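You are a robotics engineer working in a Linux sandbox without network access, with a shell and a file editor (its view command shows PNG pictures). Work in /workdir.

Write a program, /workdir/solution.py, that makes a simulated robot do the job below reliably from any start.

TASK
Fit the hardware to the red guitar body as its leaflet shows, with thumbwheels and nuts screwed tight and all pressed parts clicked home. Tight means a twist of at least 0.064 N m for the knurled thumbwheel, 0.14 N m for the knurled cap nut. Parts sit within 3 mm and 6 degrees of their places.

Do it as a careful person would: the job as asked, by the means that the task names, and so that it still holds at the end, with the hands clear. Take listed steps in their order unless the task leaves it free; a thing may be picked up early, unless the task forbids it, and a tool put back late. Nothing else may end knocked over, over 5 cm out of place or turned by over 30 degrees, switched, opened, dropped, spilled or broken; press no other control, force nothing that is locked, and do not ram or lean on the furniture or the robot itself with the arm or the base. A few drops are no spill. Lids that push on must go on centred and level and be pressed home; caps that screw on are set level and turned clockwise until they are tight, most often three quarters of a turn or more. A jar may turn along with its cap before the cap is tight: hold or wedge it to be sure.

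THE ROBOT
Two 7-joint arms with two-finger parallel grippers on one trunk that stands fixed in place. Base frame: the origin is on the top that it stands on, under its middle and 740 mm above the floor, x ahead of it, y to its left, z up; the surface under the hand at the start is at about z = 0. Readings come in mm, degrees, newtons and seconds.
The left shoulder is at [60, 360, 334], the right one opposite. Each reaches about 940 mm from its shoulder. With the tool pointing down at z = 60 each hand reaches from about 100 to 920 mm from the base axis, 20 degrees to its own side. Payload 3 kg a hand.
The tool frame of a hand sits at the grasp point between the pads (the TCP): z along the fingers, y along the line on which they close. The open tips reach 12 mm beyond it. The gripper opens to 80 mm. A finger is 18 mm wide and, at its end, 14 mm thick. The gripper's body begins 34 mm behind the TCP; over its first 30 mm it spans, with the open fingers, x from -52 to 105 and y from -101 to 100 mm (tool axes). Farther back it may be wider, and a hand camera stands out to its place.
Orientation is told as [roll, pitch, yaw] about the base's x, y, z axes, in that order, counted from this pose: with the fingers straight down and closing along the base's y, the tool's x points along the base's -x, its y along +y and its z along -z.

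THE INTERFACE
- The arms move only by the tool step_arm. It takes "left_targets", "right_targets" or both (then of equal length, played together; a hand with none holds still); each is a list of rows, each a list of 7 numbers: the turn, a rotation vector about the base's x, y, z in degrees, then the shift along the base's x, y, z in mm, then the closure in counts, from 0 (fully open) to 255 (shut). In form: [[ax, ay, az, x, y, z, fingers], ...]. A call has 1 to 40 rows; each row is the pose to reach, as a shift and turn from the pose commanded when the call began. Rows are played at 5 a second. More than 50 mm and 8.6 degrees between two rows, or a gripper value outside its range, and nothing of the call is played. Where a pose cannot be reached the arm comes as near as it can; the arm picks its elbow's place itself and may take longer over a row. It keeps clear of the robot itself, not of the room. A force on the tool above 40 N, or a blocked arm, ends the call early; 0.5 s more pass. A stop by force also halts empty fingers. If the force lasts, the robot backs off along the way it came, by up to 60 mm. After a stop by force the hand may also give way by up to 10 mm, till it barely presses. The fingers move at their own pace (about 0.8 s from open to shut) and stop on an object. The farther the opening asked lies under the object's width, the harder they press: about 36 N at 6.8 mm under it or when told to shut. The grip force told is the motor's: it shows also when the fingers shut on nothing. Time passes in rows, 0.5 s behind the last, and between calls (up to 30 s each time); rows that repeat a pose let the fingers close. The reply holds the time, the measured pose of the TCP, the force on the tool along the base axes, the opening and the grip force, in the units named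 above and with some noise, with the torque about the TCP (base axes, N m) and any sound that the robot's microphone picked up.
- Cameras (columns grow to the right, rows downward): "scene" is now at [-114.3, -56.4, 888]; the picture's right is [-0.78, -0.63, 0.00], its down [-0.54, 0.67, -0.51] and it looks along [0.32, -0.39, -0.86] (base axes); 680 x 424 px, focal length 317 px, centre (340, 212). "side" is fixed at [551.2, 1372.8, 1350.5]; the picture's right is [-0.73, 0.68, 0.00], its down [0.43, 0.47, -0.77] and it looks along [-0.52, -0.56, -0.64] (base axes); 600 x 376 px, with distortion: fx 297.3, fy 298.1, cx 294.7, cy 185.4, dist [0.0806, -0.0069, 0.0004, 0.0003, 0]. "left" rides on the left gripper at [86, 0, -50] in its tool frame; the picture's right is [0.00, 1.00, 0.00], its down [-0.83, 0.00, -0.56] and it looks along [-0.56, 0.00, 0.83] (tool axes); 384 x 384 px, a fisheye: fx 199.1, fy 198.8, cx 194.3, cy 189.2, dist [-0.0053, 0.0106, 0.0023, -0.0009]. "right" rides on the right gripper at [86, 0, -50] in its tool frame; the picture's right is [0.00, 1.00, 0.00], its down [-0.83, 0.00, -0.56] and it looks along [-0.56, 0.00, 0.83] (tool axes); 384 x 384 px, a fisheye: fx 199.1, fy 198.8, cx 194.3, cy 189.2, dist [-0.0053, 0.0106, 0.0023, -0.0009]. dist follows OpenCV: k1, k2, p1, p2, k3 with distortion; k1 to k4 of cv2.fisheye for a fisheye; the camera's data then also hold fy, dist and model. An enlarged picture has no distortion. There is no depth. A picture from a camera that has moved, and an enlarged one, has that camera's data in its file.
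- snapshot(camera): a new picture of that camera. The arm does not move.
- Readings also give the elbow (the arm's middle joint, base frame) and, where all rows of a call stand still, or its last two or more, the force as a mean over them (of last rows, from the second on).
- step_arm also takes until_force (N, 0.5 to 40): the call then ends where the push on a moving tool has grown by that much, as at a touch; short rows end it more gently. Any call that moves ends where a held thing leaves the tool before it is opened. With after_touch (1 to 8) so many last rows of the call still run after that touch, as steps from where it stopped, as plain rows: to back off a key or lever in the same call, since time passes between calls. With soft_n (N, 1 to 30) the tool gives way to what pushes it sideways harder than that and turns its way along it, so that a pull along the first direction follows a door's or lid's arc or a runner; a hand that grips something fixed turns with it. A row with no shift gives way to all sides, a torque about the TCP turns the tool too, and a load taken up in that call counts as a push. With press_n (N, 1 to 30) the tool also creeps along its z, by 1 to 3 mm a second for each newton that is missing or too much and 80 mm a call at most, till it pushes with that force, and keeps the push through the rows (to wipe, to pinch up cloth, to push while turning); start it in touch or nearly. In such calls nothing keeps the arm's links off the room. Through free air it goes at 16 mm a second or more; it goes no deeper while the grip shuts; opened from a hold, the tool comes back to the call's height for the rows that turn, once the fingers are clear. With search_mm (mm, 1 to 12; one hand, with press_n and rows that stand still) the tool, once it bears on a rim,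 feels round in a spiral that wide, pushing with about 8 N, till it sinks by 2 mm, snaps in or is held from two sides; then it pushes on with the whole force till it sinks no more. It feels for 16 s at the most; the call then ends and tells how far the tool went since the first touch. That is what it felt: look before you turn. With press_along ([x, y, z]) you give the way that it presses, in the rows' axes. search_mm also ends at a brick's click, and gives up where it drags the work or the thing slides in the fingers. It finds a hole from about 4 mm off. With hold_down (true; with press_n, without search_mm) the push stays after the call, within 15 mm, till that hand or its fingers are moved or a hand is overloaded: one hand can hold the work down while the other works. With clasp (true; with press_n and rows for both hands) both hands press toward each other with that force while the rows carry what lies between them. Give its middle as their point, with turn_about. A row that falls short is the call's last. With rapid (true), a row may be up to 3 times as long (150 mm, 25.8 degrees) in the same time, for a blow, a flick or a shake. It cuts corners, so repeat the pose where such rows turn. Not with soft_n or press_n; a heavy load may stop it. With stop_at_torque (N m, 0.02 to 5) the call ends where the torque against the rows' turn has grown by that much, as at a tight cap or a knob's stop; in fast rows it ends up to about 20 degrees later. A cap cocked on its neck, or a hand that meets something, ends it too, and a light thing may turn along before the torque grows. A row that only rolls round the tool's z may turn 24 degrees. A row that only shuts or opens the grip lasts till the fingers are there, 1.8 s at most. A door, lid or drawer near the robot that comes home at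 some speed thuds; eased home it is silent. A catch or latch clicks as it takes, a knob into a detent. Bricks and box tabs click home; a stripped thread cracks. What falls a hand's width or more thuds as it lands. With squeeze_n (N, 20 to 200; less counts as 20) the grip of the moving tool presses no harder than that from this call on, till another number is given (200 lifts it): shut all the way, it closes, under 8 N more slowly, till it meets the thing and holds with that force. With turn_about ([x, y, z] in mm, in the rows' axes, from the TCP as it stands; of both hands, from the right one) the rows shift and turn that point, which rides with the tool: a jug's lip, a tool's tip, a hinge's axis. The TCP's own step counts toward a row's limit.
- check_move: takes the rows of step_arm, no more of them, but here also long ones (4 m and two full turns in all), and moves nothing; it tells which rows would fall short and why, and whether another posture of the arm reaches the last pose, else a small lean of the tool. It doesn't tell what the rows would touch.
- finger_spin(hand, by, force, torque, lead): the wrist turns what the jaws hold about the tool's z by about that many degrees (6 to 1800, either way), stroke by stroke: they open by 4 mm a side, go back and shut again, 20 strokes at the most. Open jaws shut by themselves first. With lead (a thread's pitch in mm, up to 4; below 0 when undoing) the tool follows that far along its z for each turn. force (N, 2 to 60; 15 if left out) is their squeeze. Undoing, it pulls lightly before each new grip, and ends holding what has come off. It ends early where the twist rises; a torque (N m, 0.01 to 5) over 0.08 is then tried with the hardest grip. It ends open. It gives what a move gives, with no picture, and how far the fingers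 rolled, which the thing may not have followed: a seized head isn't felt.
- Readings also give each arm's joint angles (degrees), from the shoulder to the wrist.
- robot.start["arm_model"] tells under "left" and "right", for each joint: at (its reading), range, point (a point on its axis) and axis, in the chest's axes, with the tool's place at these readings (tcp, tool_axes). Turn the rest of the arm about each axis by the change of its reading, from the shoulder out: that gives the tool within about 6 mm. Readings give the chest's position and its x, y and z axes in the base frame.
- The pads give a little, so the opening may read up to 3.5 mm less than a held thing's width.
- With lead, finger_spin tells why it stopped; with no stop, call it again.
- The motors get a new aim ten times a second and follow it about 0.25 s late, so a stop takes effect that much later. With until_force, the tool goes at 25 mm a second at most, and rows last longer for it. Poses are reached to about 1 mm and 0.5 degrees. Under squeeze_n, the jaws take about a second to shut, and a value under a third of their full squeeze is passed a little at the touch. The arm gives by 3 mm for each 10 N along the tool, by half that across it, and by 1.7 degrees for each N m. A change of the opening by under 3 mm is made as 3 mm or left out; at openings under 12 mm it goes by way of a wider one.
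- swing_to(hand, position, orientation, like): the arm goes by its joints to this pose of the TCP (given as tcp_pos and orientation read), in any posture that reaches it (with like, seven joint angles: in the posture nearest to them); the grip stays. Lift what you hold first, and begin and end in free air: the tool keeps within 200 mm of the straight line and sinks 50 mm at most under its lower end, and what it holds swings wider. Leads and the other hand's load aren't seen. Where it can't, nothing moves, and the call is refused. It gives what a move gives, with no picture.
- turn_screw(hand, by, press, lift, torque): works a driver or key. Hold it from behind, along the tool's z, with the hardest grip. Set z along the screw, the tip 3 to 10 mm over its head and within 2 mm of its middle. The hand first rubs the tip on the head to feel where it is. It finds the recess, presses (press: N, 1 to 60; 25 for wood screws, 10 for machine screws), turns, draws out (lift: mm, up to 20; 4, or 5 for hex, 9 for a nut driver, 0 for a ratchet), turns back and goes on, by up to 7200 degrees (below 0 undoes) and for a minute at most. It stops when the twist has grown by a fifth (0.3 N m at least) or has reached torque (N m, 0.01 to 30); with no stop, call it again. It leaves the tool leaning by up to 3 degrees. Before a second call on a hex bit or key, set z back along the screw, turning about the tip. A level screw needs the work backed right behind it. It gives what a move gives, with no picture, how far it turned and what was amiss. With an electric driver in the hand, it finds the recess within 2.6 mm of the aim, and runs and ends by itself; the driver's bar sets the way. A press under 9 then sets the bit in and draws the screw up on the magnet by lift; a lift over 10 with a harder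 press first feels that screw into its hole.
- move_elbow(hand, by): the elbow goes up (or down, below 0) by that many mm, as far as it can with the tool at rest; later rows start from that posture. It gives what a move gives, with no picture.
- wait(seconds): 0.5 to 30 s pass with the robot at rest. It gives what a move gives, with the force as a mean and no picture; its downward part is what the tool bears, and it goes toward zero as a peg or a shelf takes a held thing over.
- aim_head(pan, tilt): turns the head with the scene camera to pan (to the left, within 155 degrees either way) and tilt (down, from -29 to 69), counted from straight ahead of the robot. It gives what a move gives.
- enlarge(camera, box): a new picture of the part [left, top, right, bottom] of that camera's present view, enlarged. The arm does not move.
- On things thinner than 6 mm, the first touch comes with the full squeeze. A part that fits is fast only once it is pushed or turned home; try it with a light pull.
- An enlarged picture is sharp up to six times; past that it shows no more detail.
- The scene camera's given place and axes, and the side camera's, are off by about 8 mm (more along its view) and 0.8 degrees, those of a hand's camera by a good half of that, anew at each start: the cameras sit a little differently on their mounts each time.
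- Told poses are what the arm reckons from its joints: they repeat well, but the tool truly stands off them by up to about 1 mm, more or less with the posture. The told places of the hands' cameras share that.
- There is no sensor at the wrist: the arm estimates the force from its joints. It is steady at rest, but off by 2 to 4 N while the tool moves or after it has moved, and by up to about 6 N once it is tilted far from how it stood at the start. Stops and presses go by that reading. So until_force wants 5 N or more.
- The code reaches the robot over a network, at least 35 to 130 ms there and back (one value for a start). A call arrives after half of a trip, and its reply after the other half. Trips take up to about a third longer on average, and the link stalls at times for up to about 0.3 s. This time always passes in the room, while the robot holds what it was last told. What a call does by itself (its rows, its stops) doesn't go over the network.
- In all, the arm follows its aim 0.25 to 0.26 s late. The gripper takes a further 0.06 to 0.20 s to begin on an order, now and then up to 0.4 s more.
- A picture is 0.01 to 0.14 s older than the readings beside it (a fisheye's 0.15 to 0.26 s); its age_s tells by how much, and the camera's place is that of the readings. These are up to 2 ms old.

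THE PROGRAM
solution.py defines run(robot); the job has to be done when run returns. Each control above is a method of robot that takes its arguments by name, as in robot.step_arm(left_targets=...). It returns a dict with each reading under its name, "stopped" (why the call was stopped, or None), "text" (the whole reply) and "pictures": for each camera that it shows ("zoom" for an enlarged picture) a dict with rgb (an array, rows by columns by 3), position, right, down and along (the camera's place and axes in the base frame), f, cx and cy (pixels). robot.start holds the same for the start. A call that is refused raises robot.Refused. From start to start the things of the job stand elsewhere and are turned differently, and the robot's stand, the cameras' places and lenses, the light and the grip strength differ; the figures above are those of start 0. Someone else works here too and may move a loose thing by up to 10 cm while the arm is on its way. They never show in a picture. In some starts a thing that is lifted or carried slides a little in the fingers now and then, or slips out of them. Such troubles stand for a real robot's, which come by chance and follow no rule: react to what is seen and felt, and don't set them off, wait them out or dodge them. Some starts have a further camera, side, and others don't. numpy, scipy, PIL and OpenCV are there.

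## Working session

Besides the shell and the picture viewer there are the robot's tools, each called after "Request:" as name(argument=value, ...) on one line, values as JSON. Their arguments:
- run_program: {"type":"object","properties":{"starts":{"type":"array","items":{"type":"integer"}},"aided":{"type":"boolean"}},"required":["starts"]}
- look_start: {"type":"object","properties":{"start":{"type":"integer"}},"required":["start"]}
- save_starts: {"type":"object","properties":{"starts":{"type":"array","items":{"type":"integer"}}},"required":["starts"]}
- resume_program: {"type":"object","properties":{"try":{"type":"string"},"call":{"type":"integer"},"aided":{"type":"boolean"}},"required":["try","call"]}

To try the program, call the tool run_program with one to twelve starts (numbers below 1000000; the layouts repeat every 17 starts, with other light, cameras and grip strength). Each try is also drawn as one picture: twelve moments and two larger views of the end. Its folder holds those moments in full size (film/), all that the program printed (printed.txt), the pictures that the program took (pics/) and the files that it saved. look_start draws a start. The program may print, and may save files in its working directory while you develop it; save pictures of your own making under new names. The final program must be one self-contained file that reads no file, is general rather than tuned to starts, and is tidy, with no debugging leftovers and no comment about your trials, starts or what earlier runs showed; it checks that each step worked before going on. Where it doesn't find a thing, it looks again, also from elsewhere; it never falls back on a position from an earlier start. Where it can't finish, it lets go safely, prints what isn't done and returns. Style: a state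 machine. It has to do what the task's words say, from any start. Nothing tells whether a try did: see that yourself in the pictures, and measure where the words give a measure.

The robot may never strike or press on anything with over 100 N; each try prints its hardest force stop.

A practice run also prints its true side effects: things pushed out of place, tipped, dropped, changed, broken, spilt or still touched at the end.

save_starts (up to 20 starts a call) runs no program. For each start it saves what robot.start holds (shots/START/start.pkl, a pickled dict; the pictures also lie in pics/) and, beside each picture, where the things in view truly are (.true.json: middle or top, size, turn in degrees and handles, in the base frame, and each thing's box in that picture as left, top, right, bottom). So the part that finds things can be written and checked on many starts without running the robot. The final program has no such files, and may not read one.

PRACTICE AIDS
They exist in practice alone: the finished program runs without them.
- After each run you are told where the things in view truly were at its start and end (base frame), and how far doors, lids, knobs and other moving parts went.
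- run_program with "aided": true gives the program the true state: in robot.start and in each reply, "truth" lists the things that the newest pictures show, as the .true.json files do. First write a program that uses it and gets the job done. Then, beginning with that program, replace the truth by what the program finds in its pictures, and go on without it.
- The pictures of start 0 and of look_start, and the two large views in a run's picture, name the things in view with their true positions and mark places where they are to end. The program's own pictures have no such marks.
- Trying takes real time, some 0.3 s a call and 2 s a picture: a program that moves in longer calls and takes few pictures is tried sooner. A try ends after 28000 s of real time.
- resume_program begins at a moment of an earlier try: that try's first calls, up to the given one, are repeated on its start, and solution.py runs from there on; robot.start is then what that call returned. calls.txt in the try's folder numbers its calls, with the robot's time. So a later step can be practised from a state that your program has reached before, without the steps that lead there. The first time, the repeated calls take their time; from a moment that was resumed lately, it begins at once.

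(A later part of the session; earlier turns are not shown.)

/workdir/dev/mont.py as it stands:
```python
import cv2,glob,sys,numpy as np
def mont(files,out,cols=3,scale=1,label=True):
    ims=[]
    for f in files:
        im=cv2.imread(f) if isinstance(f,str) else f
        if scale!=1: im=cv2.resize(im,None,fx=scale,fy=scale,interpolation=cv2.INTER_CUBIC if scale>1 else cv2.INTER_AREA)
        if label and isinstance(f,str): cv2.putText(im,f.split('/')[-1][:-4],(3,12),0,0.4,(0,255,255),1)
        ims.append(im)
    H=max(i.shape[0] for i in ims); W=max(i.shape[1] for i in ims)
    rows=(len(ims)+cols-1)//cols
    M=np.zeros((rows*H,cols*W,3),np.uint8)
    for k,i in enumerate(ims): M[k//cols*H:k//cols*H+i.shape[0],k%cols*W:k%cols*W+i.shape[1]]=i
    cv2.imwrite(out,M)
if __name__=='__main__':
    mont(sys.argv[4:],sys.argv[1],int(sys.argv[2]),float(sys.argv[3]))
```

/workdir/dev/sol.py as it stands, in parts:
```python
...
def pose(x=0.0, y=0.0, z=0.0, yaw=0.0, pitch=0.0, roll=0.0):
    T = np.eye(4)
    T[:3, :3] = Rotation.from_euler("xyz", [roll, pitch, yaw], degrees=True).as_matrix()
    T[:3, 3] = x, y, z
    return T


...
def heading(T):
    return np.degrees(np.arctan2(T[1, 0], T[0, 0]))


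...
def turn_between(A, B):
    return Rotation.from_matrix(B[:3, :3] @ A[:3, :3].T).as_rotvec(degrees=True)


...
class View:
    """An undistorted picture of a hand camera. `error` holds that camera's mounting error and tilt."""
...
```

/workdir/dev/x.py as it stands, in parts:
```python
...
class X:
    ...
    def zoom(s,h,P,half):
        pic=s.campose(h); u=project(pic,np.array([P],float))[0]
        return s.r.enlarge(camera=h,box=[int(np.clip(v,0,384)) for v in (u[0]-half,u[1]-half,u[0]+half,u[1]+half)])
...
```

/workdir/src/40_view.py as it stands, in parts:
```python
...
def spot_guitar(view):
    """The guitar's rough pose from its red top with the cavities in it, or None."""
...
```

```bash
cd /workdir; cat > dev/dat.py <<'E'
import sys,pickle,glob; sys.path.insert(0,'/workdir/dev')
from sol import *
from mont import mont
np.set_printoptions(suppress=True,linewidth=200,precision=2)
def load(run):
    D=pickle.load(open(f'/workdir/runs/{run}/D.pkl','rb'))
    for d in D['log']: d['v']=View(d['pic'],D['error'])
    return D
def bgr(a,g=1): return (255*(np.clip(a,0,255)[...,::-1]/255.)**g).astype(np.uint8).copy()
E
python3 - <<'E'
import sys; sys.path.insert(0,'dev')
from dat import *
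D=load('013_start1')
mont([bgr(d['v'].rgb) for d in D['log'] if d['tag']=='survey'],'pics/a.png',5,0.95)
print([len(d['truth']) if d['truth'] else None for d in D['log']]); print(D['log'][9]['truth'])
E
```

```text
[16, 16, 16, 16, 16, 16, 16, 16, 16, 16, 16, 16, 16, 16, 16, 16, 16, 16, 16, 16, 16]
[{'name': 'gold pickup', 'centre': [273.0, -34.0, 10.0], 'size': [38.0, 70.0, 20.0], 'yaw': 69.0, 'tilt': 0, 'foot_top_z': [0.0, 21.0]}, {'name': 'black pickup', 'centre': [673.0, -174.0, 10.0], 'size': [38.0, 70.0, 20.0], 'yaw': -65.0, 'tilt': 0, 'foot_top_z': [0.0, 21.0]}, {'name': 'preamp battery', 'centre': [281.0, -281.0, 9.0], 'size': [48.0, 26.0, 17.0], 'yaw': 80.0, 'tilt': 0, 'foot_top_z': [0.0, 17.0]}, {'name': 'guitar bridge', 'centre': [184.0, -698.0, 8.0], 'size': [15.0, 88.0, 15.0], 'yaw': 25.0, 'tilt': 0, 'foot_top_z': [0.0, 15.0]}, {'name': 'gold tailpiece', 'centre': [159.0, -587.0, 7.0], 'size': [19.0, 102.0, 13.0], 'yaw': -161.0, 'tilt': 0, 'foot_top_z': [0.0, 13.0]}, {'name': 'cream pickup ring', 'centre': [396.0, -162.0, 18.0], 'size': [48.0, 92.0, 7.0], 'yaw': -90.0, 'tilt': 0, 'foot_top_z': [14.0, 21.0]}, {'name': 'cream pickup ring', 'centre': [396.0, -246.0, 18.0], 'size': [48.0, 92.0, 7.0], 'yaw': -90.0, 'tilt': 0, 'foot_top_z': [14.0, 21.0]}, {'name': 'white pickguard', 'centre': [492.0, -202.0, 16.0], 'size': [108.0, 55.0, 3.0], 'yaw': -90.0, 'tilt': 0, 'foot_top_z': [14.0, 17.0]}, {'name': 'four-pot control panel', 'centre': [205.0, -794.0, 15.0], 'size': [170.0, 34.0, 30.0], 'yaw': -179.0, 'tilt': 0, 'foot_top_z': [0.0, 30.0]}, {'name': 'black control knob', 'centre': [588.0, -792.0, 9.0], 'size': [20.0, 20.0, 18.0], 'yaw': 40.0, 'tilt': 0, 'foot_top_z': [0.0, 18.0]}, {'name': 'black control knob', 'centre': [586.0, -746.0, 9.0], 'size': [20.0, 20.0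, 18.0], 'yaw': -173.0, 'tilt': 0, 'foot_top_z': [0.0, 18.0]}, {'name': 'black control knob', 'centre': [295.0, -696.0, 9.0], 'size': [20.0, 20.0, 18.0], 'yaw': 13.0, 'tilt': 0, 'foot_top_z': [0.0, 18.0]}, {'name': 'black control knob', 'centre': [457.0, -881.0, 9.0], 'size': [20.0, 20.0, 18.0], 'yaw': -78.0, 'tilt': 0, 'foot_top_z': [0.0, 18.0]}, {'name': 'toggle switch', 'centre': [384.0, -730.0, 26.0], 'size': [32.0, 32.0, 37.0], 'yaw': 162.0, 'tilt': 0, 'foot_top_z': [7.0, 44.0]}, {'name': 'orange switch cap', 'centre': [473.0, -816.0, 31.0], 'size': [11.0, 11.0, 18.0], 'yaw': -97.0, 'tilt': 0, 'foot_top_z': [22.0, 40.0]}, {'name': 'gold output jack', 'centre': [662.0, -736.0, 13.0], 'size': [30.0, 30.0, 26.0], 'yaw': -30.0, 'tilt': 0, 'foot_top_z': [0.0, 26.0]}]
```

View /workdir/pics/a.png

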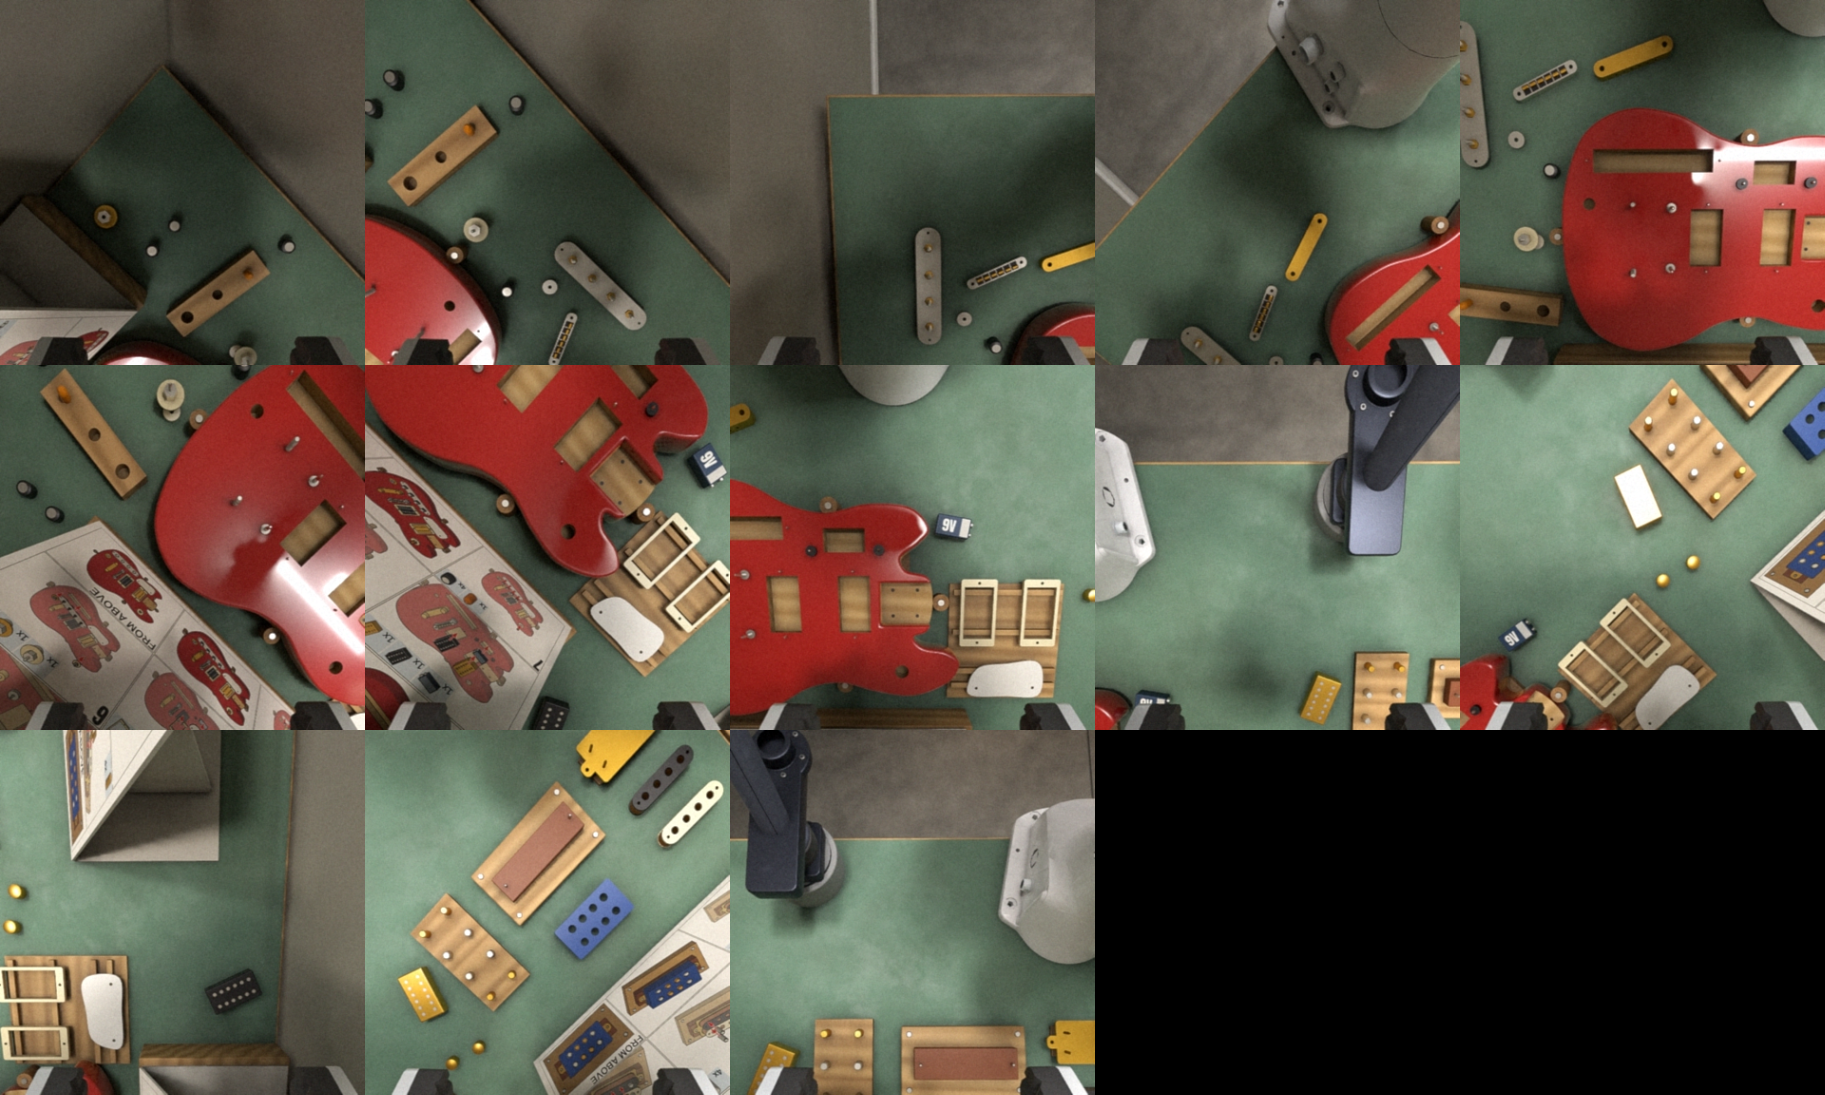

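Request:
run_program(starts=[4,5,6,7,8,9,10,11,12,13,14,15], aided=true)

```text
start 4: the program crashed; ended at 19 s after 12 calls; force stops 0; side effects: none; picture: runs/014_start4/film.png
truly, at the start (base frame, mm): gold pickup middle [45.0, -220.0, 10.0], turned -35.0 degrees; black pickup middle [147.0, -233.0, 10.0], turned -7.0 degrees; preamp battery middle [312.0, 6.0, 9.0], turned 164.0 degrees; guitar bridge middle [367.0, -692.0, 8.0], turned 179.0 degrees; gold tailpiece middle [216.0, -760.0, 7.0], turned -99.0 degrees; cream pickup ring middle [343.0, -102.0, 18.0], turned -75.0 degrees; cream pickup ring middle [366.0, -183.0, 18.0], turned -75.0 degrees; white pickguard middle [446.0, -115.0, 16.0], turned -75.0 degrees; four-pot control panel middle [192.0, -823.0, 15.0], turned 180.0 degrees; black control knob middle [454.0, -406.0, 9.0], turned 51.0 degrees; black control knob middle [363.0, -829.0, 9.0], turned -87.0 degrees; black control knob middle [492.0, -721.0, 9.0], turned -35.0 degrees; black control knob middle [323.0, -707.0, 9.0], turned -7.0 degrees; toggle switch middle [108.0, -518.0, 19.0], turned 127.0 degrees; gold output jack middle [224.0, -663.0, 13.0], turned -100.0 degrees; knurled thumbwheel middle [65.0, -589.0, 4.0], turned -127.0 degrees
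truly, at the end (base frame, mm): gold pickup middle [45.0, -220.0, 10.0], turned -35.0 degrees; black pickup middle [147.0, -233.0, 10.0], turned -7.0 degrees; preamp battery middle [312.0, 6.0, 9.0], turned 164.0 degrees; guitar bridge middle [367.0, -692.0, 8.0], turned 179.0 degrees; gold tailpiece middle [216.0, -760.0, 7.0], turned -99.0 degrees; cream pickup ring middle [343.0, -102.0, 18.0], turned -75.0 degrees; cream pickup ring middle [366.0, -183.0, 18.0], turned -75.0 degrees; white pickguard middle [446.0, -115.0, 16.0], turned -75.0 degrees; four-pot control panel middle [192.0, -823.0, 15.0], turned 180.0 degrees; black control knob middle [454.0, -406.0, 9.0], turned 51.0 degrees; black control knob middle [363.0, -829.0, 9.0], turned -87.0 degrees; black control knob middle [492.0, -721.0, 9.0], turned -35.0 degrees; black control knob middle [323.0, -707.0, 9.0], turned -7.0 degrees; toggle switch middle [108.0, -518.0, 19.0], turned 127.0 degrees; gold output jack middle [224.0, -663.0, 13.0], turned -100.0 degrees; knurled thumbwheel middle [65.0, -589.0, 4.0], turned -127.0 degrees
rough [ 325.22 -449.8    50.  ] 0.2844733250542039 1.0
Traceback (most recent call last):
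  File "/workdir/dev/sol.py", line 509, in call
    self.reply = getattr(self.robot, name)(**arguments)
                 ~~~~~~~~~~~~~~~~~~~~~~~~~^^^^^^^^^^^^^
  File "/workdir/dev/tap.py", line 9, in call
    r=f(**k)
Refused: it found no way there; nothing moved

During handling of the above exception, another exception occurred:

Traceback (most recent call last):
  File "solution.py", line 16, in run
    R.travel(q); R.call('wait',seconds=.5); views.append(R.look(carry(G,np.array([-10,y,0.])),z*.75))
    ~~~~~~~~^^^
  File "/workdir/dev/sol.py", line 523, in travel
    if self.call("swing_to", hand=self.side, position=T[:3, 3].tolist(),
       ~~~~~~~~~^^^^^^^^^^^^^^^^^^^^^^^^^^^^^^^^^^^^^^^^^^^^^^^^^^^^^^^^
  File "/workdir/dev/sol.py", line 511, in call
    raise Setback(f"{name} was refused: {refusal}")
sol.Setback: swing_to was refused: it found no way there; nothing moved

start 5: the program ran to its end; ended at 94 s after 70 calls; force stops 0; side effects: none; picture: runs/014_start5/film.png
truly, at the start (base frame, mm): gold pickup middle [153.0, 92.0, 10.0], turned -156.0 degrees; black pickup middle [403.0, 199.0, 10.0], turned -14.0 degrees; preamp battery middle [177.0, -64.0, 9.0], turned 112.0 degrees; guitar bridge middle [213.0, -434.0, 8.0], turned 180.0 degrees; gold tailpiece middle [186.0, -603.0, 7.0], turned 102.0 degrees; cream pickup ring middle [345.0, 48.0, 18.0], turned -99.0 degrees; cream pickup ring middle [332.0, -35.0, 18.0], turned -99.0 degrees; white pickguard middle [434.0, -7.0, 16.0], turned -99.0 degrees; four-pot control panel middle [298.0, -666.0, 15.0], turned 5.0 degrees; black control knob middle [505.0, -578.0, 9.0], turned 64.0 degrees; black control knob middle [255.0, -477.0, 9.0], turned -66.0 degrees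; black control knob middle [346.0, -564.0, 9.0], turned -165.0 degrees; black control knob middle [313.0, -519.0, 9.0], turned -145.0 degrees; toggle switch middle [599.0, -600.0, 19.0], turned -151.0 degrees; gold output jack middle [537.0, -682.0, 13.0], turned -108.0 degrees; knurled thumbwheel middle [521.0, -536.0, 4.0], turned 100.0 degrees
truly, at the end (base frame, mm): gold pickup middle [153.0, 92.0, 10.0], turned -156.0 degrees; black pickup middle [403.0, 199.0, 10.0], turned -14.0 degrees; preamp battery middle [177.0, -64.0, 9.0], turned 112.0 degrees; guitar bridge middle [213.0, -434.0, 8.0], turned 180.0 degrees; gold tailpiece middle [186.0, -603.0, 7.0], turned 102.0 degrees; cream pickup ring middle [345.0, 48.0, 18.0], turned -99.0 degrees; cream pickup ring middle [332.0, -35.0, 18.0], turned -99.0 degrees; white pickguard middle [434.0, -7.0, 16.0], turned -99.0 degrees; four-pot control panel middle [298.0, -666.0, 15.0], turned 5.0 degrees; black control knob middle [505.0, -578.0, 9.0], turned 64.0 degrees; black control knob middle [255.0, -477.0, 9.0], turned -66.0 degrees; black control knob middle [346.0, -564.0, 9.0], turned -165.0 degrees; black control knob middle [313.0, -519.0, 9.0], turned -145.0 degrees; toggle switch middle [599.0, -600.0, 19.0], turned -151.0 degrees; gold output jack middle [537.0, -682.0, 13.0], turned -108.0 degrees; knurled thumbwheel middle [521.0, -536.0, 4.0], turned 100.0 degrees
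rough [ 372.87 -284.89   50.  ] 0.18089809240601015 0.8674698795180723
guitar [ 380.23 -297.05   50.  ] 0.12 [-0.31  2.78  4.2   0.12  0.34 -0.45  0.07 -0.05 -0.38] 0.95
unseen [  90.4  -377.68    0.  ]
unseen [ 88.84 342.32   0.  ]
clock 94.4 real 83

start 6: the program ran to its end; ended at 96 s after 70 calls; force stops 0; side effects: none; picture: runs/014_start6/film.png
truly, at the start (base frame, mm): gold pickup middle [160.0, -240.0, 10.0], turned 12.0 degrees; black pickup middle [106.0, -115.0, 10.0], turned -39.0 degrees; preamp battery middle [180.0, 88.0, 9.0], turned -23.0 degrees; guitar bridge middle [237.0, -523.0, 8.0], turned 146.0 degrees; gold tailpiece middle [670.0, -636.0, 7.0], turned -20.0 degrees; cream pickup ring middle [435.0, 95.0, 18.0], turned -80.0 degrees; cream pickup ring middle [449.0, 12.0, 18.0], turned -80.0 degrees; white pickguard middle [536.0, 72.0, 16.0], turned -80.0 degrees; four-pot control panel middle [80.0, -591.0, 15.0], turned 171.0 degrees; black control knob middle [511.0, -666.0, 9.0], turned 134.0 degrees; black control knob middle [442.0, -501.0, 9.0], turned -86.0 degrees; black control knob middle [656.0, -528.0, 9.0], turned 133.0 degrees; black control knob middle [403.0, -581.0, 9.0], turned -104.0 degrees; toggle switch middle [315.0, -593.0, 19.0], turned 61.0 degrees; gold output jack middle [306.0, -682.0, 13.0], turned 164.0 degrees; knurled thumbwheel middle [370.0, -523.0, 4.0], turned -133.0 degrees
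truly, at the end (base frame, mm): gold pickup middle [160.0, -240.0, 10.0], turned 12.0 degrees; black pickup middle [106.0, -115.0, 10.0], turned -39.0 degrees; preamp battery middle [180.0, 88.0, 9.0], turned -23.0 degrees; guitar bridge middle [237.0, -523.0, 8.0], turned 146.0 degrees; gold tailpiece middle [670.0, -636.0, 7.0], turned -20.0 degrees; cream pickup ring middle [435.0, 95.0, 18.0], turned -80.0 degrees; cream pickup ring middle [449.0, 12.0, 18.0], turned -80.0 degrees; white pickguard middle [536.0, 72.0, 16.0], turned -80.0 degrees; four-pot control panel middle [80.0, -591.0, 15.0], turned 171.0 degrees; black control knob middle [511.0, -666.0, 9.0], turned 134.0 degrees; black control knob middle [442.0, -501.0, 9.0], turned -86.0 degrees; black control knob middle [403.0, -581.0, 9.0], turned -104.0 degrees; toggle switch middle [315.0, -593.0, 19.0], turned 61.0 degrees; gold output jack middle [306.0, -682.0, 13.0], turned 164.0 degrees; knurled thumbwheel middle [370.0, -523.0, 4.0], turned -133.0 degrees; knurled cap nut middle [503.0, -262.0, 8.0], turned -96.0 degrees
rough [ 377.56 -288.3    50.  ] 0.1231854539087406 0.8765060240963856
guitar [ 379.77 -297.01   50.  ] 0.0 [-0.12 -1.27 -2.92 -0.43  0.17 -0.14  0.1  -0.01 -0.38] 0.96
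unseen [  89.77 -377.01    0.  ]
unseen [ 89.77 342.99   0.  ]
clock 95.8 real 86

start 7: the program ran to its end; ended at 101 s after 72 calls; force stops 0; side effects: none; picture: runs/014_start7/film.png
truly, at the start (base frame, mm): gold pickup middle [192.0, 50.0, 10.0], turned -114.0 degrees; black pickup middle [166.0, -208.0, 10.0], turned -50.0 degrees; preamp battery middle [306.0, -136.0, 9.0], turned 23.0 degrees; guitar bridge middle [197.0, -422.0, 8.0], turned -22.0 degrees; gold tailpiece middle [126.0, -620.0, 7.0], turned -163.0 degrees; cream pickup ring middle [446.0, 28.0, 18.0], turned -110.0 degrees; cream pickup ring middle [417.0, -51.0, 18.0], turned -110.0 degrees; white pickguard middle [523.0, -42.0, 16.0], turned -110.0 degrees; four-pot control panel middle [315.0, -748.0, 15.0], turned 3.0 degrees; black control knob middle [327.0, -582.0, 9.0], turned -94.0 degrees; black control knob middle [463.0, -575.0, 9.0], turned 75.0 degrees; toggle switch middle [678.0, -762.0, 19.0], turned 127.0 degrees; gold output jack middle [367.0, -644.0, 13.0], turned -80.0 degrees; knurled thumbwheel middle [184.0, -776.0, 4.0], turned -46.0 degrees; knurled cap nut middle [635.0, 2.0, 8.0], turned 4.0 degrees; knurled cap nut middle [509.0, -165.0, 8.0], turned 38.0 degrees
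truly, at the end (base frame, mm): gold pickup middle [192.0, 50.0, 10.0], turned -114.0 degrees; black pickup middle [166.0, -208.0, 10.0], turned -50.0 degrees; preamp battery middle [306.0, -136.0, 9.0], turned 23.0 degrees; guitar bridge middle [197.0, -422.0, 8.0], turned -22.0 degrees; gold tailpiece middle [126.0, -620.0, 7.0], turned -163.0 degrees; cream pickup ring middle [446.0, 28.0, 18.0], turned -110.0 degrees; cream pickup ring middle [417.0, -51.0, 18.0], turned -110.0 degrees; white pickguard middle [523.0, -42.0, 16.0], turned -110.0 degrees; four-pot control panel middle [315.0, -748.0, 15.0], turned 3.0 degrees; black control knob middle [575.0, -690.0, 9.0], turned -67.0 degrees; black control knob middle [613.0, -736.0, 9.0], turned -123.0 degrees; toggle switch middle [678.0, -762.0, 19.0], turned 127.0 degrees; orange switch cap middle [465.0, -738.0, 31.0], turned -87.0 degrees; gold output jack middle [367.0, -644.0, 13.0], turned -80.0 degrees; knurled thumbwheel middle [184.0, -776.0, 4.0], turned -46.0 degrees; knurled cap nut middle [635.0, 2.0, 8.0], turned 4.0 degrees
rough [ 380.59 -394.16   50.  ] -0.514150189414603 0.9909638554216867
guitar [ 381.27 -397.37   50.  ] -0.08 [-4.42 -2.35 -1.85 -0.06 -0.   -0.26  0.04 -0.05  0.04] 0.96
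clock 100.7 real 88

start 8: the program ran to its end; ended at 97 s after 70 calls; force stops 0; side effects: none; picture: runs/014_start8/film.png
truly, at the start (base frame, mm): gold pickup middle [233.0, 151.0, 10.0], turned 17.0 degrees; black pickup middle [143.0, 86.0, 10.0], turned -49.0 degrees; preamp battery middle [183.0, -48.0, 9.0], turned 81.0 degrees; guitar bridge middle [360.0, -530.0, 8.0], turned -175.0 degrees; gold tailpiece middle [194.0, -227.0, 7.0], turned -123.0 degrees; cream pickup ring middle [401.0, 97.0, 18.0], turned -121.0 degrees; cream pickup ring middle [357.0, 25.0, 18.0], turned -121.0 degrees; white pickguard middle [462.0, 13.0, 16.0], turned -121.0 degrees; four-pot control panel middle [203.0, -631.0, 15.0], turned 52.0 degrees; black control knob middle [142.0, -458.0, 9.0], turned -11.0 degrees; black control knob middle [504.0, -477.0, 9.0], turned -42.0 degrees; black control knob middle [242.0, -471.0, 9.0], turned -40.0 degrees; black control knob middle [674.0, -535.0, 9.0], turned -49.0 degrees; toggle switch middle [524.0, -266.0, 19.0], turned 132.0 degrees; orange switch cap middle [422.0, -608.0, 31.0], turned -90.0 degrees; gold output jack middle [661.0, -666.0, 13.0], turned -95.0 degrees
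truly, at the end (base frame, mm): gold pickup middle [233.0, 151.0, 10.0], turned 17.0 degrees; black pickup middle [143.0, 86.0, 10.0], turned -49.0 degrees; preamp battery middle [183.0, -48.0, 9.0], turned 81.0 degrees; guitar bridge middle [360.0, -530.0, 8.0], turned -175.0 degrees; gold tailpiece middle [194.0, -227.0, 7.0], turned -123.0 degrees; cream pickup ring middle [401.0, 97.0, 18.0], turned -121.0 degrees; cream pickup ring middle [357.0, 25.0, 18.0], turned -121.0 degrees; white pickguard middle [462.0, 13.0, 16.0], turned -121.0 degrees; four-pot control panel middle [203.0, -631.0, 15.0], turned 52.0 degrees; black control knob middle [142.0, -458.0, 9.0], turned -11.0 degrees; black control knob middle [504.0, -477.0, 9.0], turned -42.0 degrees; black control knob middle [242.0, -471.0, 9.0], turned -40.0 degrees; toggle switch middle [524.0, -266.0, 19.0], turned 132.0 degrees; orange switch cap middle [422.0, -608.0, 31.0], turned -90.0 degrees; gold output jack middle [661.0, -666.0, 13.0], turned -95.0 degrees; knurled cap nut middle [582.0, 43.0, 8.0], turned -86.0 degrees
rough [ 379.97 -289.62   50.  ] -0.5011172261861614 0.8704819277108434
guitar [ 380.4  -296.92   50.  ] 0.07 [-0.24 -0.84  3.75  0.34 -0.54 -0.46 -0.16 -0.09 -0.09] 0.95
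unseen [  90.5 -377.3    0. ]
unseen [ 89.58 342.7    0.  ]
clock 96.7 real 87

start 9: the program ran to its end; ended at 100 s after 72 calls; force stops 0; side effects: none; picture: runs/014_start9/film.png
truly, at the start (base frame, mm): gold pickup middle [188.0, 61.0, 10.0], turned -107.0 degrees; black pickup middle [98.0, -106.0, 10.0], turned -132.0 degrees; preamp battery middle [611.0, -16.0, 9.0], turned -142.0 degrees; guitar bridge middle [279.0, -632.0, 8.0], turned -95.0 degrees; gold tailpiece middle [285.0, -690.0, 7.0], turned -90.0 degrees; cream pickup ring middle [385.0, -8.0, 18.0], turned -90.0 degrees; cream pickup ring middle [385.0, -92.0, 18.0], turned -90.0 degrees; white pickguard middle [481.0, -48.0, 16.0], turned -90.0 degrees; four-pot control panel middle [283.0, -762.0, 15.0], turned 22.0 degrees; black control knob middle [147.0, -542.0, 9.0], turned 2.0 degrees; black control knob middle [581.0, -643.0, 9.0], turned 132.0 degrees; black control knob middle [541.0, -637.0, 9.0], turned -91.0 degrees; black control knob middle [511.0, -587.0, 9.0], turned 18.0 degrees; toggle switch middle [197.0, -584.0, 19.0], turned -97.0 degrees; gold output jack middle [507.0, -751.0, 13.0], turned 160.0 degrees; knurled thumbwheel middle [231.0, -310.0, 4.0], turned 169.0 degrees
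truly, at the end (base frame, mm): gold pickup middle [188.0, 61.0, 10.0], turned -107.0 degrees; black pickup middle [98.0, -106.0, 10.0], turned -132.0 degrees; preamp battery middle [611.0, -16.0, 9.0], turned -142.0 degrees; guitar bridge middle [279.0, -632.0, 8.0], turned -95.0 degrees; gold tailpiece middle [285.0, -690.0, 7.0], turned -90.0 degrees; cream pickup ring middle [385.0, -8.0, 18.0], turned -90.0 degrees; cream pickup ring middle [385.0, -92.0, 18.0], turned -90.0 degrees; white pickguard middle [481.0, -48.0, 16.0], turned -90.0 degrees; four-pot control panel middle [283.0, -762.0, 15.0], turned 22.0 degrees; black control knob middle [147.0, -542.0, 9.0], turned 2.0 degrees; black control knob middle [581.0, -643.0, 9.0], turned 132.0 degrees; black control knob middle [541.0, -637.0, 9.0], turned -91.0 degrees; black control knob middle [511.0, -587.0, 9.0], turned 18.0 degrees; toggle switch middle [197.0, -584.0, 19.0], turned -97.0 degrees; orange switch cap middle [420.0, -751.0, 31.0], turned -83.0 degrees; gold output jack middle [507.0, -751.0, 13.0], turned 160.0 degrees
rough [ 380.64 -391.61   50.  ] -0.23324075979243222 0.9728915662650602
guitar [ 380.08 -396.93   50.  ] 0.08 [-6.09 -1.28 -3.45  0.3  -0.04 -0.14  0.03 -0.04  0.  ] 0.97
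clock 99.8 real 89

start 10: the program ran to its end; ended at 97 s after 70 calls; force stops 0; side effects: none; picture: runs/014_start10/film.png
truly, at the start (base frame, mm): gold pickup middle [112.0, 189.0, 10.0], turned 87.0 degrees; black pickup middle [153.0, 22.0, 10.0], turned -112.0 degrees; preamp battery middle [425.0, -86.0, 9.0], turned -102.0 degrees; guitar bridge middle [189.0, -396.0, 8.0], turned 27.0 degrees; gold tailpiece middle [210.0, -244.0, 7.0], turned 51.0 degrees; cream pickup ring middle [380.0, 129.0, 18.0], turned -109.0 degrees; cream pickup ring middle [353.0, 49.0, 18.0], turned -109.0 degrees; white pickguard middle [458.0, 61.0, 16.0], turned -109.0 degrees; four-pot control panel middle [238.0, -659.0, 15.0], turned 1.0 degrees; black control knob middle [579.0, -536.0, 9.0], turned -90.0 degrees; black control knob middle [250.0, -474.0, 9.0], turned -105.0 degrees; black control knob middle [514.0, -461.0, 9.0], turned -99.0 degrees; black control knob middle [191.0, -607.0, 9.0], turned 40.0 degrees; toggle switch middle [525.0, -594.0, 19.0], turned 11.0 degrees; gold output jack middle [367.0, -589.0, 13.0], turned -81.0 degrees; knurled thumbwheel middle [122.0, -551.0, 4.0], turned 64.0 degrees
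truly, at the end (base frame, mm): gold pickup middle [112.0, 189.0, 10.0], turned 87.0 degrees; black pickup middle [153.0, 22.0, 10.0], turned -112.0 degrees; preamp battery middle [425.0, -86.0, 9.0], turned -102.0 degrees; guitar bridge middle [189.0, -396.0, 8.0], turned 27.0 degrees; gold tailpiece middle [210.0, -244.0, 7.0], turned 51.0 degrees; cream pickup ring middle [380.0, 129.0, 18.0], turned -109.0 degrees; cream pickup ring middle [353.0, 49.0, 18.0], turned -109.0 degrees; white pickguard middle [458.0, 61.0, 16.0], turned -109.0 degrees; four-pot control panel middle [238.0, -659.0, 15.0], turned 1.0 degrees; black control knob middle [579.0, -536.0, 9.0], turned -90.0 degrees; black control knob middle [250.0, -474.0, 9.0], turned -105.0 degrees; black control knob middle [514.0, -461.0, 9.0], turned -99.0 degrees; black control knob middle [191.0, -607.0, 9.0], turned 40.0 degrees; toggle switch middle [525.0, -594.0, 19.0], turned 11.0 degrees; gold output jack middle [367.0, -589.0, 13.0], turned -81.0 degrees; knurled thumbwheel middle [122.0, -551.0, 4.0], turned 64.0 degrees
rough [ 373.67 -288.36   50.  ] -0.2641336217688229 0.8975903614457831
guitar [ 380.21 -297.26   50.  ] -0.09 [ -5.02   3.05 -11.32   0.16  -0.3   -0.07   0.05  -0.04   0.05] 0.94
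unseen [  90.08 -376.8     0.  ]
unseen [ 91.21 343.2    0.  ]
clock 96.7 real 87

start 11: the program ran to its end; ended at 117 s after 77 calls; force stops 0; side effects: none; picture: runs/014_start11/film.png
truly, at the start (base frame, mm): gold pickup middle [417.0, 357.0, 10.0], turned 179.0 degrees; black pickup middle [159.0, 250.0, 10.0], turned -73.0 degrees; preamp battery middle [217.0, -4.0, 9.0], turned -106.0 degrees; guitar bridge middle [187.0, -94.0, 8.0], turned -89.0 degrees; gold tailpiece middle [100.0, -187.0, 7.0], turned 46.0 degrees; cream pickup ring middle [334.0, 241.0, 18.0], turned -92.0 degrees; cream pickup ring middle [331.0, 157.0, 18.0], turned -92.0 degrees; white pickguard middle [428.0, 198.0, 16.0], turned -92.0 degrees; four-pot control panel middle [312.0, -403.0, 15.0], turned 171.0 degrees; black control knob middle [526.0, -262.0, 9.0], turned 43.0 degrees; black control knob middle [514.0, -52.0, 9.0], turned -101.0 degrees; black control knob middle [230.0, -483.0, 9.0], turned -132.0 degrees; black control knob middle [410.0, -313.0, 9.0], turned -47.0 degrees; toggle switch middle [320.0, -328.0, 19.0], turned 20.0 degrees; orange switch cap middle [483.0, -467.0, 31.0], turned -83.0 degrees; gold output jack middle [568.0, -399.0, 13.0], turned 58.0 degrees
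truly, at the end (base frame, mm): gold pickup middle [417.0, 357.0, 10.0], turned 179.0 degrees; black pickup middle [159.0, 250.0, 10.0], turned -73.0 degrees; preamp battery middle [217.0, -4.0, 9.0], turned -106.0 degrees; guitar bridge middle [187.0, -94.0, 8.0], turned -89.0 degrees; gold tailpiece middle [100.0, -187.0, 7.0], turned 46.0 degrees; cream pickup ring middle [334.0, 241.0, 18.0], turned -92.0 degrees; cream pickup ring middle [331.0, 157.0, 18.0], turned -92.0 degrees; white pickguard middle [428.0, 198.0, 16.0], turned -92.0 degrees; four-pot control panel middle [312.0, -403.0, 15.0], turned 171.0 degrees; black control knob middle [526.0, -262.0, 9.0], turned 43.0 degrees; black control knob middle [514.0, -52.0, 9.0], turned -101.0 degrees; black control knob middle [230.0, -483.0, 9.0], turned -132.0 degrees; black control knob middle [410.0, -313.0, 9.0], turned -47.0 degrees; toggle switch middle [320.0, -328.0, 19.0], turned 20.0 degrees; orange switch cap middle [483.0, -467.0, 31.0], turned -83.0 degrees; gold output jack middle [568.0, -399.0, 13.0], turned 58.0 degrees
rough [378.13 -92.01  50.  ] 0.559425700456432 0.7650602409638554
guitar [379.85 -95.9   50.  ] 0.18 [-2.14 -3.48 -5.29  0.06  0.32  0.08  0.17 -0.16 -0.22] 0.94
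unseen [  90.88 -416.83    0.  ]
clock 117.0 real 103

start 12: the program ran to its end; ended at 123 s after 77 calls; force stops 0; side effects: none; picture: runs/014_start12/film.png
truly, at the start (base frame, mm): gold pickup middle [177.0, 110.0, 10.0], turned 75.0 degrees; black pickup middle [174.0, -62.0, 10.0], turned 64.0 degrees; preamp battery middle [66.0, 230.0, 9.0], turned -46.0 degrees; guitar bridge middle [146.0, -237.0, 8.0], turned -53.0 degrees; gold tailpiece middle [566.0, -405.0, 7.0], turned -77.0 degrees; cream pickup ring middle [362.0, 333.0, 18.0], turned -105.0 degrees; cream pickup ring middle [340.0, 252.0, 18.0], turned -105.0 degrees; white pickguard middle [444.0, 269.0, 16.0], turned -105.0 degrees; four-pot control panel middle [337.0, -489.0, 15.0], turned 0.0 degrees; black control knob middle [517.0, 62.0, 9.0], turned -172.0 degrees; black control knob middle [328.0, -282.0, 9.0], turned 144.0 degrees; black control knob middle [582.0, -324.0, 9.0], turned -53.0 degrees; black control knob middle [547.0, -472.0, 9.0], turned 43.0 degrees; toggle switch middle [207.0, -337.0, 19.0], turned 114.0 degrees; orange switch cap middle [422.0, -422.0, 31.0], turned -93.0 degrees; gold output jack middle [493.0, -317.0, 13.0], turned -120.0 degrees
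truly, at the end (base frame, mm): gold pickup middle [177.0, 110.0, 10.0], turned 75.0 degrees; black pickup middle [174.0, -62.0, 10.0], turned 64.0 degrees; preamp battery middle [66.0, 230.0, 9.0], turned -46.0 degrees; guitar bridge middle [146.0, -237.0, 8.0], turned -53.0 degrees; gold tailpiece middle [566.0, -405.0, 7.0], turned -77.0 degrees; cream pickup ring middle [362.0, 333.0, 18.0], turned -105.0 degrees; cream pickup ring middle [340.0, 252.0, 18.0], turned -105.0 degrees; white pickguard middle [444.0, 269.0, 16.0], turned -105.0 degrees; four-pot control panel middle [337.0, -489.0, 15.0], turned 0.0 degrees; black control knob middle [517.0, 62.0, 9.0], turned -172.0 degrees; black control knob middle [328.0, -282.0, 9.0], turned 144.0 degrees; black control knob middle [582.0, -324.0, 9.0], turned -53.0 degrees; black control knob middle [547.0, -472.0, 9.0], turned 43.0 degrees; toggle switch middle [207.0, -337.0, 19.0], turned 114.0 degrees; orange switch cap middle [422.0, -422.0, 31.0], turned -93.0 degrees; gold output jack middle [493.0, -317.0, 13.0], turned -120.0 degrees
rough [371.72 -92.39  50.  ] 0.25992398017138685 0.75
guitar [379.62 -96.39  50.  ] 0.01 [-0.62 -2.66 -0.66 -0.05  0.36  0.02  0.14  0.17 -0.19] 0.93
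unseen [  89.67 -416.44    0.  ]
clock 122.7 real 109

start 13: the program ran to its end; ended at 99 s after 70 calls; force stops 0; side effects: none; picture: runs/014_start13/film.png
truly, at the start (base frame, mm): gold pickup middle [266.0, -86.0, 10.0], turned 67.0 degrees; black pickup middle [226.0, -176.0, 10.0], turned -2.0 degrees; preamp battery middle [344.0, -276.0, 9.0], turned -51.0 degrees; guitar bridge middle [142.0, -544.0, 8.0], turned -34.0 degrees; gold tailpiece middle [197.0, -780.0, 7.0], turned -101.0 degrees; cream pickup ring middle [466.0, -86.0, 18.0], turned -83.0 degrees; cream pickup ring middle [477.0, -169.0, 18.0], turned -83.0 degrees; white pickguard middle [566.0, -114.0, 16.0], turned -83.0 degrees; four-pot control panel middle [215.0, -874.0, 15.0], turned 176.0 degrees; black control knob middle [301.0, -708.0, 9.0], turned -147.0 degrees; black control knob middle [614.0, -730.0, 9.0], turned -30.0 degrees; black control knob middle [562.0, -825.0, 9.0], turned -117.0 degrees; black control knob middle [410.0, -751.0, 9.0], turned -109.0 degrees; toggle switch middle [361.0, -723.0, 19.0], turned 101.0 degrees; gold output jack middle [623.0, -781.0, 13.0], turned 134.0 degrees; knurled thumbwheel middle [76.0, -685.0, 4.0], turned 123.0 degrees
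truly, at the end (base frame, mm): gold pickup middle [266.0, -86.0, 10.0], turned 67.0 degrees; black pickup middle [226.0, -176.0, 10.0], turned -2.0 degrees; preamp battery middle [344.0, -276.0, 9.0], turned -51.0 degrees; guitar bridge middle [142.0, -544.0, 8.0], turned -34.0 degrees; gold tailpiece middle [197.0, -780.0, 7.0], turned -101.0 degrees; cream pickup ring middle [466.0, -86.0, 18.0], turned -83.0 degrees; cream pickup ring middle [477.0, -169.0, 18.0], turned -83.0 degrees; white pickguard middle [566.0, -114.0, 16.0], turned -83.0 degrees; four-pot control panel middle [215.0, -874.0, 15.0], turned 176.0 degrees; black control knob middle [301.0, -708.0, 9.0], turned -147.0 degrees; black control knob middle [562.0, -825.0, 9.0], turned -117.0 degrees; black control knob middle [410.0, -751.0, 9.0], turned -109.0 degrees; toggle switch middle [361.0, -723.0, 19.0], turned 101.0 degrees; orange switch cap middle [482.0, -871.0, 31.0], turned -88.0 degrees; gold output jack middle [623.0, -781.0, 13.0], turned 134.0 degrees; knurled thumbwheel middle [76.0, -685.0, 4.0], turned 123.0 degrees
rough [ 381.33 -499.16   50.  ] -0.3470291840761131 1.0
guitar [ 379.98 -496.72   50.  ] 0.08 [ 2.54 -0.89  3.12  0.46 -0.13 -0.18 -0.03  0.04  0.1 ] 0.99
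unseen [  89.76 -337.11    0.  ]
clock 99.3 real 86

start 14: the program ran to its end; ended at 96 s after 73 calls; force stops 0; side effects: none; picture: runs/014_start14/film.png
truly, at the start (base frame, mm): gold pickup middle [165.0, -236.0, 10.0], turned -48.0 degrees; black pickup middle [191.0, -56.0, 10.0], turned 169.0 degrees; preamp battery middle [254.0, -17.0, 9.0], turned 95.0 degrees; guitar bridge middle [158.0, -463.0, 8.0], turned -23.0 degrees; gold tailpiece middle [117.0, -577.0, 7.0], turned 156.0 degrees; cream pickup ring middle [407.0, -16.0, 18.0], turned -97.0 degrees; cream pickup ring middle [397.0, -100.0, 18.0], turned -97.0 degrees; white pickguard middle [497.0, -67.0, 16.0], turned -97.0 degrees; four-pot control panel middle [229.0, -766.0, 15.0], turned 163.0 degrees; black control knob middle [522.0, -382.0, 9.0], turned 37.0 degrees; black control knob middle [284.0, -605.0, 9.0], turned -29.0 degrees; black control knob middle [214.0, -679.0, 9.0], turned 126.0 degrees; toggle switch middle [438.0, -783.0, 19.0], turned -113.0 degrees; gold output jack middle [469.0, -644.0, 13.0], turned -167.0 degrees; knurled thumbwheel middle [212.0, -572.0, 4.0], turned -37.0 degrees; knurled cap nut middle [312.0, 15.0, 8.0], turned 38.0 degrees
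truly, at the end (base frame, mm): gold pickup middle [165.0, -236.0, 10.0], turned -48.0 degrees; black pickup middle [191.0, -56.0, 10.0], turned 169.0 degrees; preamp battery middle [254.0, -17.0, 9.0], turned 95.0 degrees; guitar bridge middle [158.0, -463.0, 8.0], turned -23.0 degrees; gold tailpiece middle [117.0, -577.0, 7.0], turned 156.0 degrees; cream pickup ring middle [407.0, -16.0, 18.0], turned -97.0 degrees; cream pickup ring middle [397.0, -100.0, 18.0], turned -97.0 degrees; white pickguard middle [497.0, -67.0, 16.0], turned -97.0 degrees; four-pot control panel middle [229.0, -766.0, 15.0], turned 163.0 degrees; black control knob middle [522.0, -382.0, 9.0], turned 37.0 degrees; black control knob middle [284.0, -605.0, 9.0], turned -29.0 degrees; black control knob middle [666.0, -782.0, 9.0], turned 64.0 degrees; black control knob middle [214.0, -679.0, 9.0], turned 126.0 degrees; toggle switch middle [438.0, -783.0, 19.0], turned -113.0 degrees; orange switch cap middle [369.0, -754.0, 31.0], turned -92.0 degrees; gold output jack middle [469.0, -644.0, 13.0], turned -167.0 degrees
rough [ 379.11 -400.41   50.  ] 0.4146000115604584 1.0
guitar [ 380.43 -396.62   50.  ] 0.18 [ 3.86  0.78  0.1   0.05 -0.22  0.21  0.14 -0.1  -0.04] 0.97
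clock 95.8 real 85

start 15: the program ran to its end; ended at 103 s after 72 calls; force stops 0; side effects: none; picture: runs/014_start15/film.png
truly, at the start (base frame, mm): gold pickup middle [221.0, 4.0, 10.0], turned -28.0 degrees; black pickup middle [165.0, -194.0, 10.0], turned -134.0 degrees; preamp battery middle [194.0, -324.0, 9.0], turned 125.0 degrees; guitar bridge middle [555.0, -659.0, 8.0], turned 0.0 degrees; gold tailpiece middle [61.0, -586.0, 7.0], turned -81.0 degrees; cream pickup ring middle [387.0, 1.0, 18.0], turned -72.0 degrees; cream pickup ring middle [412.0, -79.0, 18.0], turned -72.0 degrees; white pickguard middle [490.0, -8.0, 16.0], turned -72.0 degrees; four-pot control panel middle [320.0, -760.0, 15.0], turned 0.0 degrees; black control knob middle [270.0, -570.0, 9.0], turned -73.0 degrees; black control knob middle [502.0, -563.0, 9.0], turned -22.0 degrees; toggle switch middle [370.0, -644.0, 19.0], turned -22.0 degrees; gold output jack middle [694.0, -738.0, 13.0], turned -94.0 degrees; knurled thumbwheel middle [540.0, -745.0, 4.0], turned -11.0 degrees; knurled cap nut middle [504.0, -177.0, 8.0], turned -144.0 degrees; knurled thumbwheel middle [403.0, -812.0, 4.0], turned 104.0 degrees
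truly, at the end (base frame, mm): gold pickup middle [221.0, 4.0, 10.0], turned -28.0 degrees; black pickup middle [165.0, -194.0, 10.0], turned -134.0 degrees; preamp battery middle [194.0, -324.0, 9.0], turned 125.0 degrees; guitar bridge middle [555.0, -659.0, 8.0], turned 0.0 degrees; gold tailpiece middle [61.0, -586.0, 7.0], turned -81.0 degrees; cream pickup ring middle [387.0, 1.0, 18.0], turned -72.0 degrees; cream pickup ring middle [412.0, -79.0, 18.0], turned -72.0 degrees; white pickguard middle [490.0, -8.0, 16.0], turned -72.0 degrees; four-pot control panel middle [320.0, -760.0, 15.0], turned 0.0 degrees; black control knob middle [665.0, -804.0, 9.0], turned -87.0 degrees; black control knob middle [627.0, -686.0, 9.0], turned 48.0 degrees; toggle switch middle [370.0, -644.0, 19.0], turned -22.0 degrees; orange switch cap middle [457.0, -755.0, 31.0], turned -90.0 degrees; gold output jack middle [694.0, -738.0, 13.0], turned -94.0 degrees; knurled thumbwheel middle [540.0, -745.0, 4.0], turned -11.0 degrees; knurled cap nut middle [504.0, -177.0, 8.0], turned -144.0 degrees
rough [ 380.03 -394.67   50.  ] 0.0772625326033304 0.9909638554216867
guitar [ 380.63 -396.7    50.  ] -0.02 [-0.2  -1.32 -2.73 -0.18 -0.42  0.07  0.08 -0.   -0.06] 0.97
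clock 102.8 real 93
```

```bash
cd /workdir
ls runs/014_start4/pics; cat > dev/t2.py <<'E'
import sys,json; sys.path.insert(0,'/workdir/dev')
from dat import *
def jview(f,e=np.zeros(9)):
    j=json.load(open(f+'.json')); j={k:(np.array(v) if isinstance(v,list) else v) for k,v in j.items()}; j['rgb']=cv2.imread(f+'.png')[...,::-1].copy(); return View(j,e)
f=sorted(glob.glob('runs/014_start4/pics/*zoom.png'))[0][:-4]
v=jview(f); G=spot_guitar(v); print(G[:3,3],heading(G))
ims=[bgr(v.rgb)]
for run in sorted(glob.glob('runs/01[34]_*/D.pkl')):
    D=load(run.split('/')[1]); d=[]
    for l in D['log']:
        s=l['st']; r,p,y=s['right_orientation']; T=pose(*s['right_tcp_pos'],yaw=y,pitch=p,roll=r)@FINGERS_DOWN
        d.append(turn_between(l['v'].told,T@CAMERA))
    g=D['log'][6]['v'].rgb.astype(np.float32)@np.float32([1,-2,1]); 
    print(run.split('/')[1],np.mean(d,0),np.std(d,0),D['error'][6:],'sharp',round(np.percentile(abs(cv2.Sobel(cv2.GaussianBlur(g,(0,0),.7),-1,1,0)),99.3)/np.percentile(g,80),2),'noise',round(np.median(abs(g-cv2.blur(g,(5,5)))),1), 'mean',round(D['log'][6]['v'].rgb.mean()))
    ims.append(bgr(D['log'][0]['v'].rgb))
mont(ims,'pics/a.png',6,.65)
E
python3 dev/t2.py
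```

```text
000_left.json
000_left.png
000_right.json
000_right.png
000_scene.json
000_scene.png
000_side.json
000_side.png
009_zoom.json
009_zoom.png
012_zoom.json
012_zoom.png
[ 314.82 -457.72   50.  ] 0.0
013_start0 [0.04 0.05 0.02] [0.04 0.03 0.03] [-0.1   0.08 -0.05] sharp 1.53 noise 1.4 mean 67
013_start1 [-0.04 -0.   -0.03] [0.04 0.03 0.03] [-0.02  0.02 -0.28] sharp 1.69 noise 1.9 mean 69
013_start2 [-0.12 -0.01  0.05] [0.03 0.04 0.03] [-0.14  0.01 -0.05] sharp 1.69 noise 1.9 mean 61
013_start3 [-0.06  0.01 -0.09] [0.03 0.03 0.03] [ 0.01 -0.01 -0.3 ] sharp 1.73 noise 0.8 mean 77
014_start10 [ 0.04 -0.03  0.07] [0.03 0.02 0.03] [ 0.05 -0.04  0.05] sharp 1.86 noise 1.1 mean 65
014_start11 [ 0.08 -0.11 -0.02] [0.03 0.03 0.03] [ 0.17 -0.16 -0.22] sharp 1.81 noise 1.3 mean 80
014_start12 [ 0.03  0.08 -0.1 ] [0.03 0.03 0.03] [ 0.14  0.17 -0.19] sharp 1.52 noise 1.7 mean 82
014_start13 [-0.06 -0.01 -0.02] [0.03 0.03 0.04] [-0.03  0.04  0.1 ] sharp 1.76 noise 1.0 mean 59
014_start14 [ 0.07 -0.02  0.01] [0.03 0.02 0.03] [ 0.14 -0.1  -0.04] sharp 1.8 noise 1.8 mean 63
014_start15 [ 0.03  0.03 -0.03] [0.02 0.03 0.04] [ 0.08 -0.   -0.06] sharp 1.88 noise 1.1 mean 59
014_start5 [-0.03  0.01  0.02] [0.02 0.05 0.03] [ 0.07 -0.05 -0.38] sharp 1.87 noise 0.9 mean 66
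014_start6 [0.06 0.   0.02] [0.03 0.03 0.03] [ 0.1  -0.01 -0.38] sharp 1.73 noise 1.2 mean 66
014_start7 [ 0.04 -0.01  0.01] [0.03 0.03 0.03] [ 0.04 -0.05  0.04] sharp 1.73 noise 1.6 mean 62
014_start8 [-0.15 -0.03 -0.  ] [0.03 0.03 0.03] [-0.16 -0.09 -0.09] sharp 2.0 noise 0.8 mean 72
014_start9 [-0.01 -0.02  0.14] [0.03 0.03 0.03] [ 0.03 -0.04  0.  ] sharp 1.65 noise 2.0 mean 55
```

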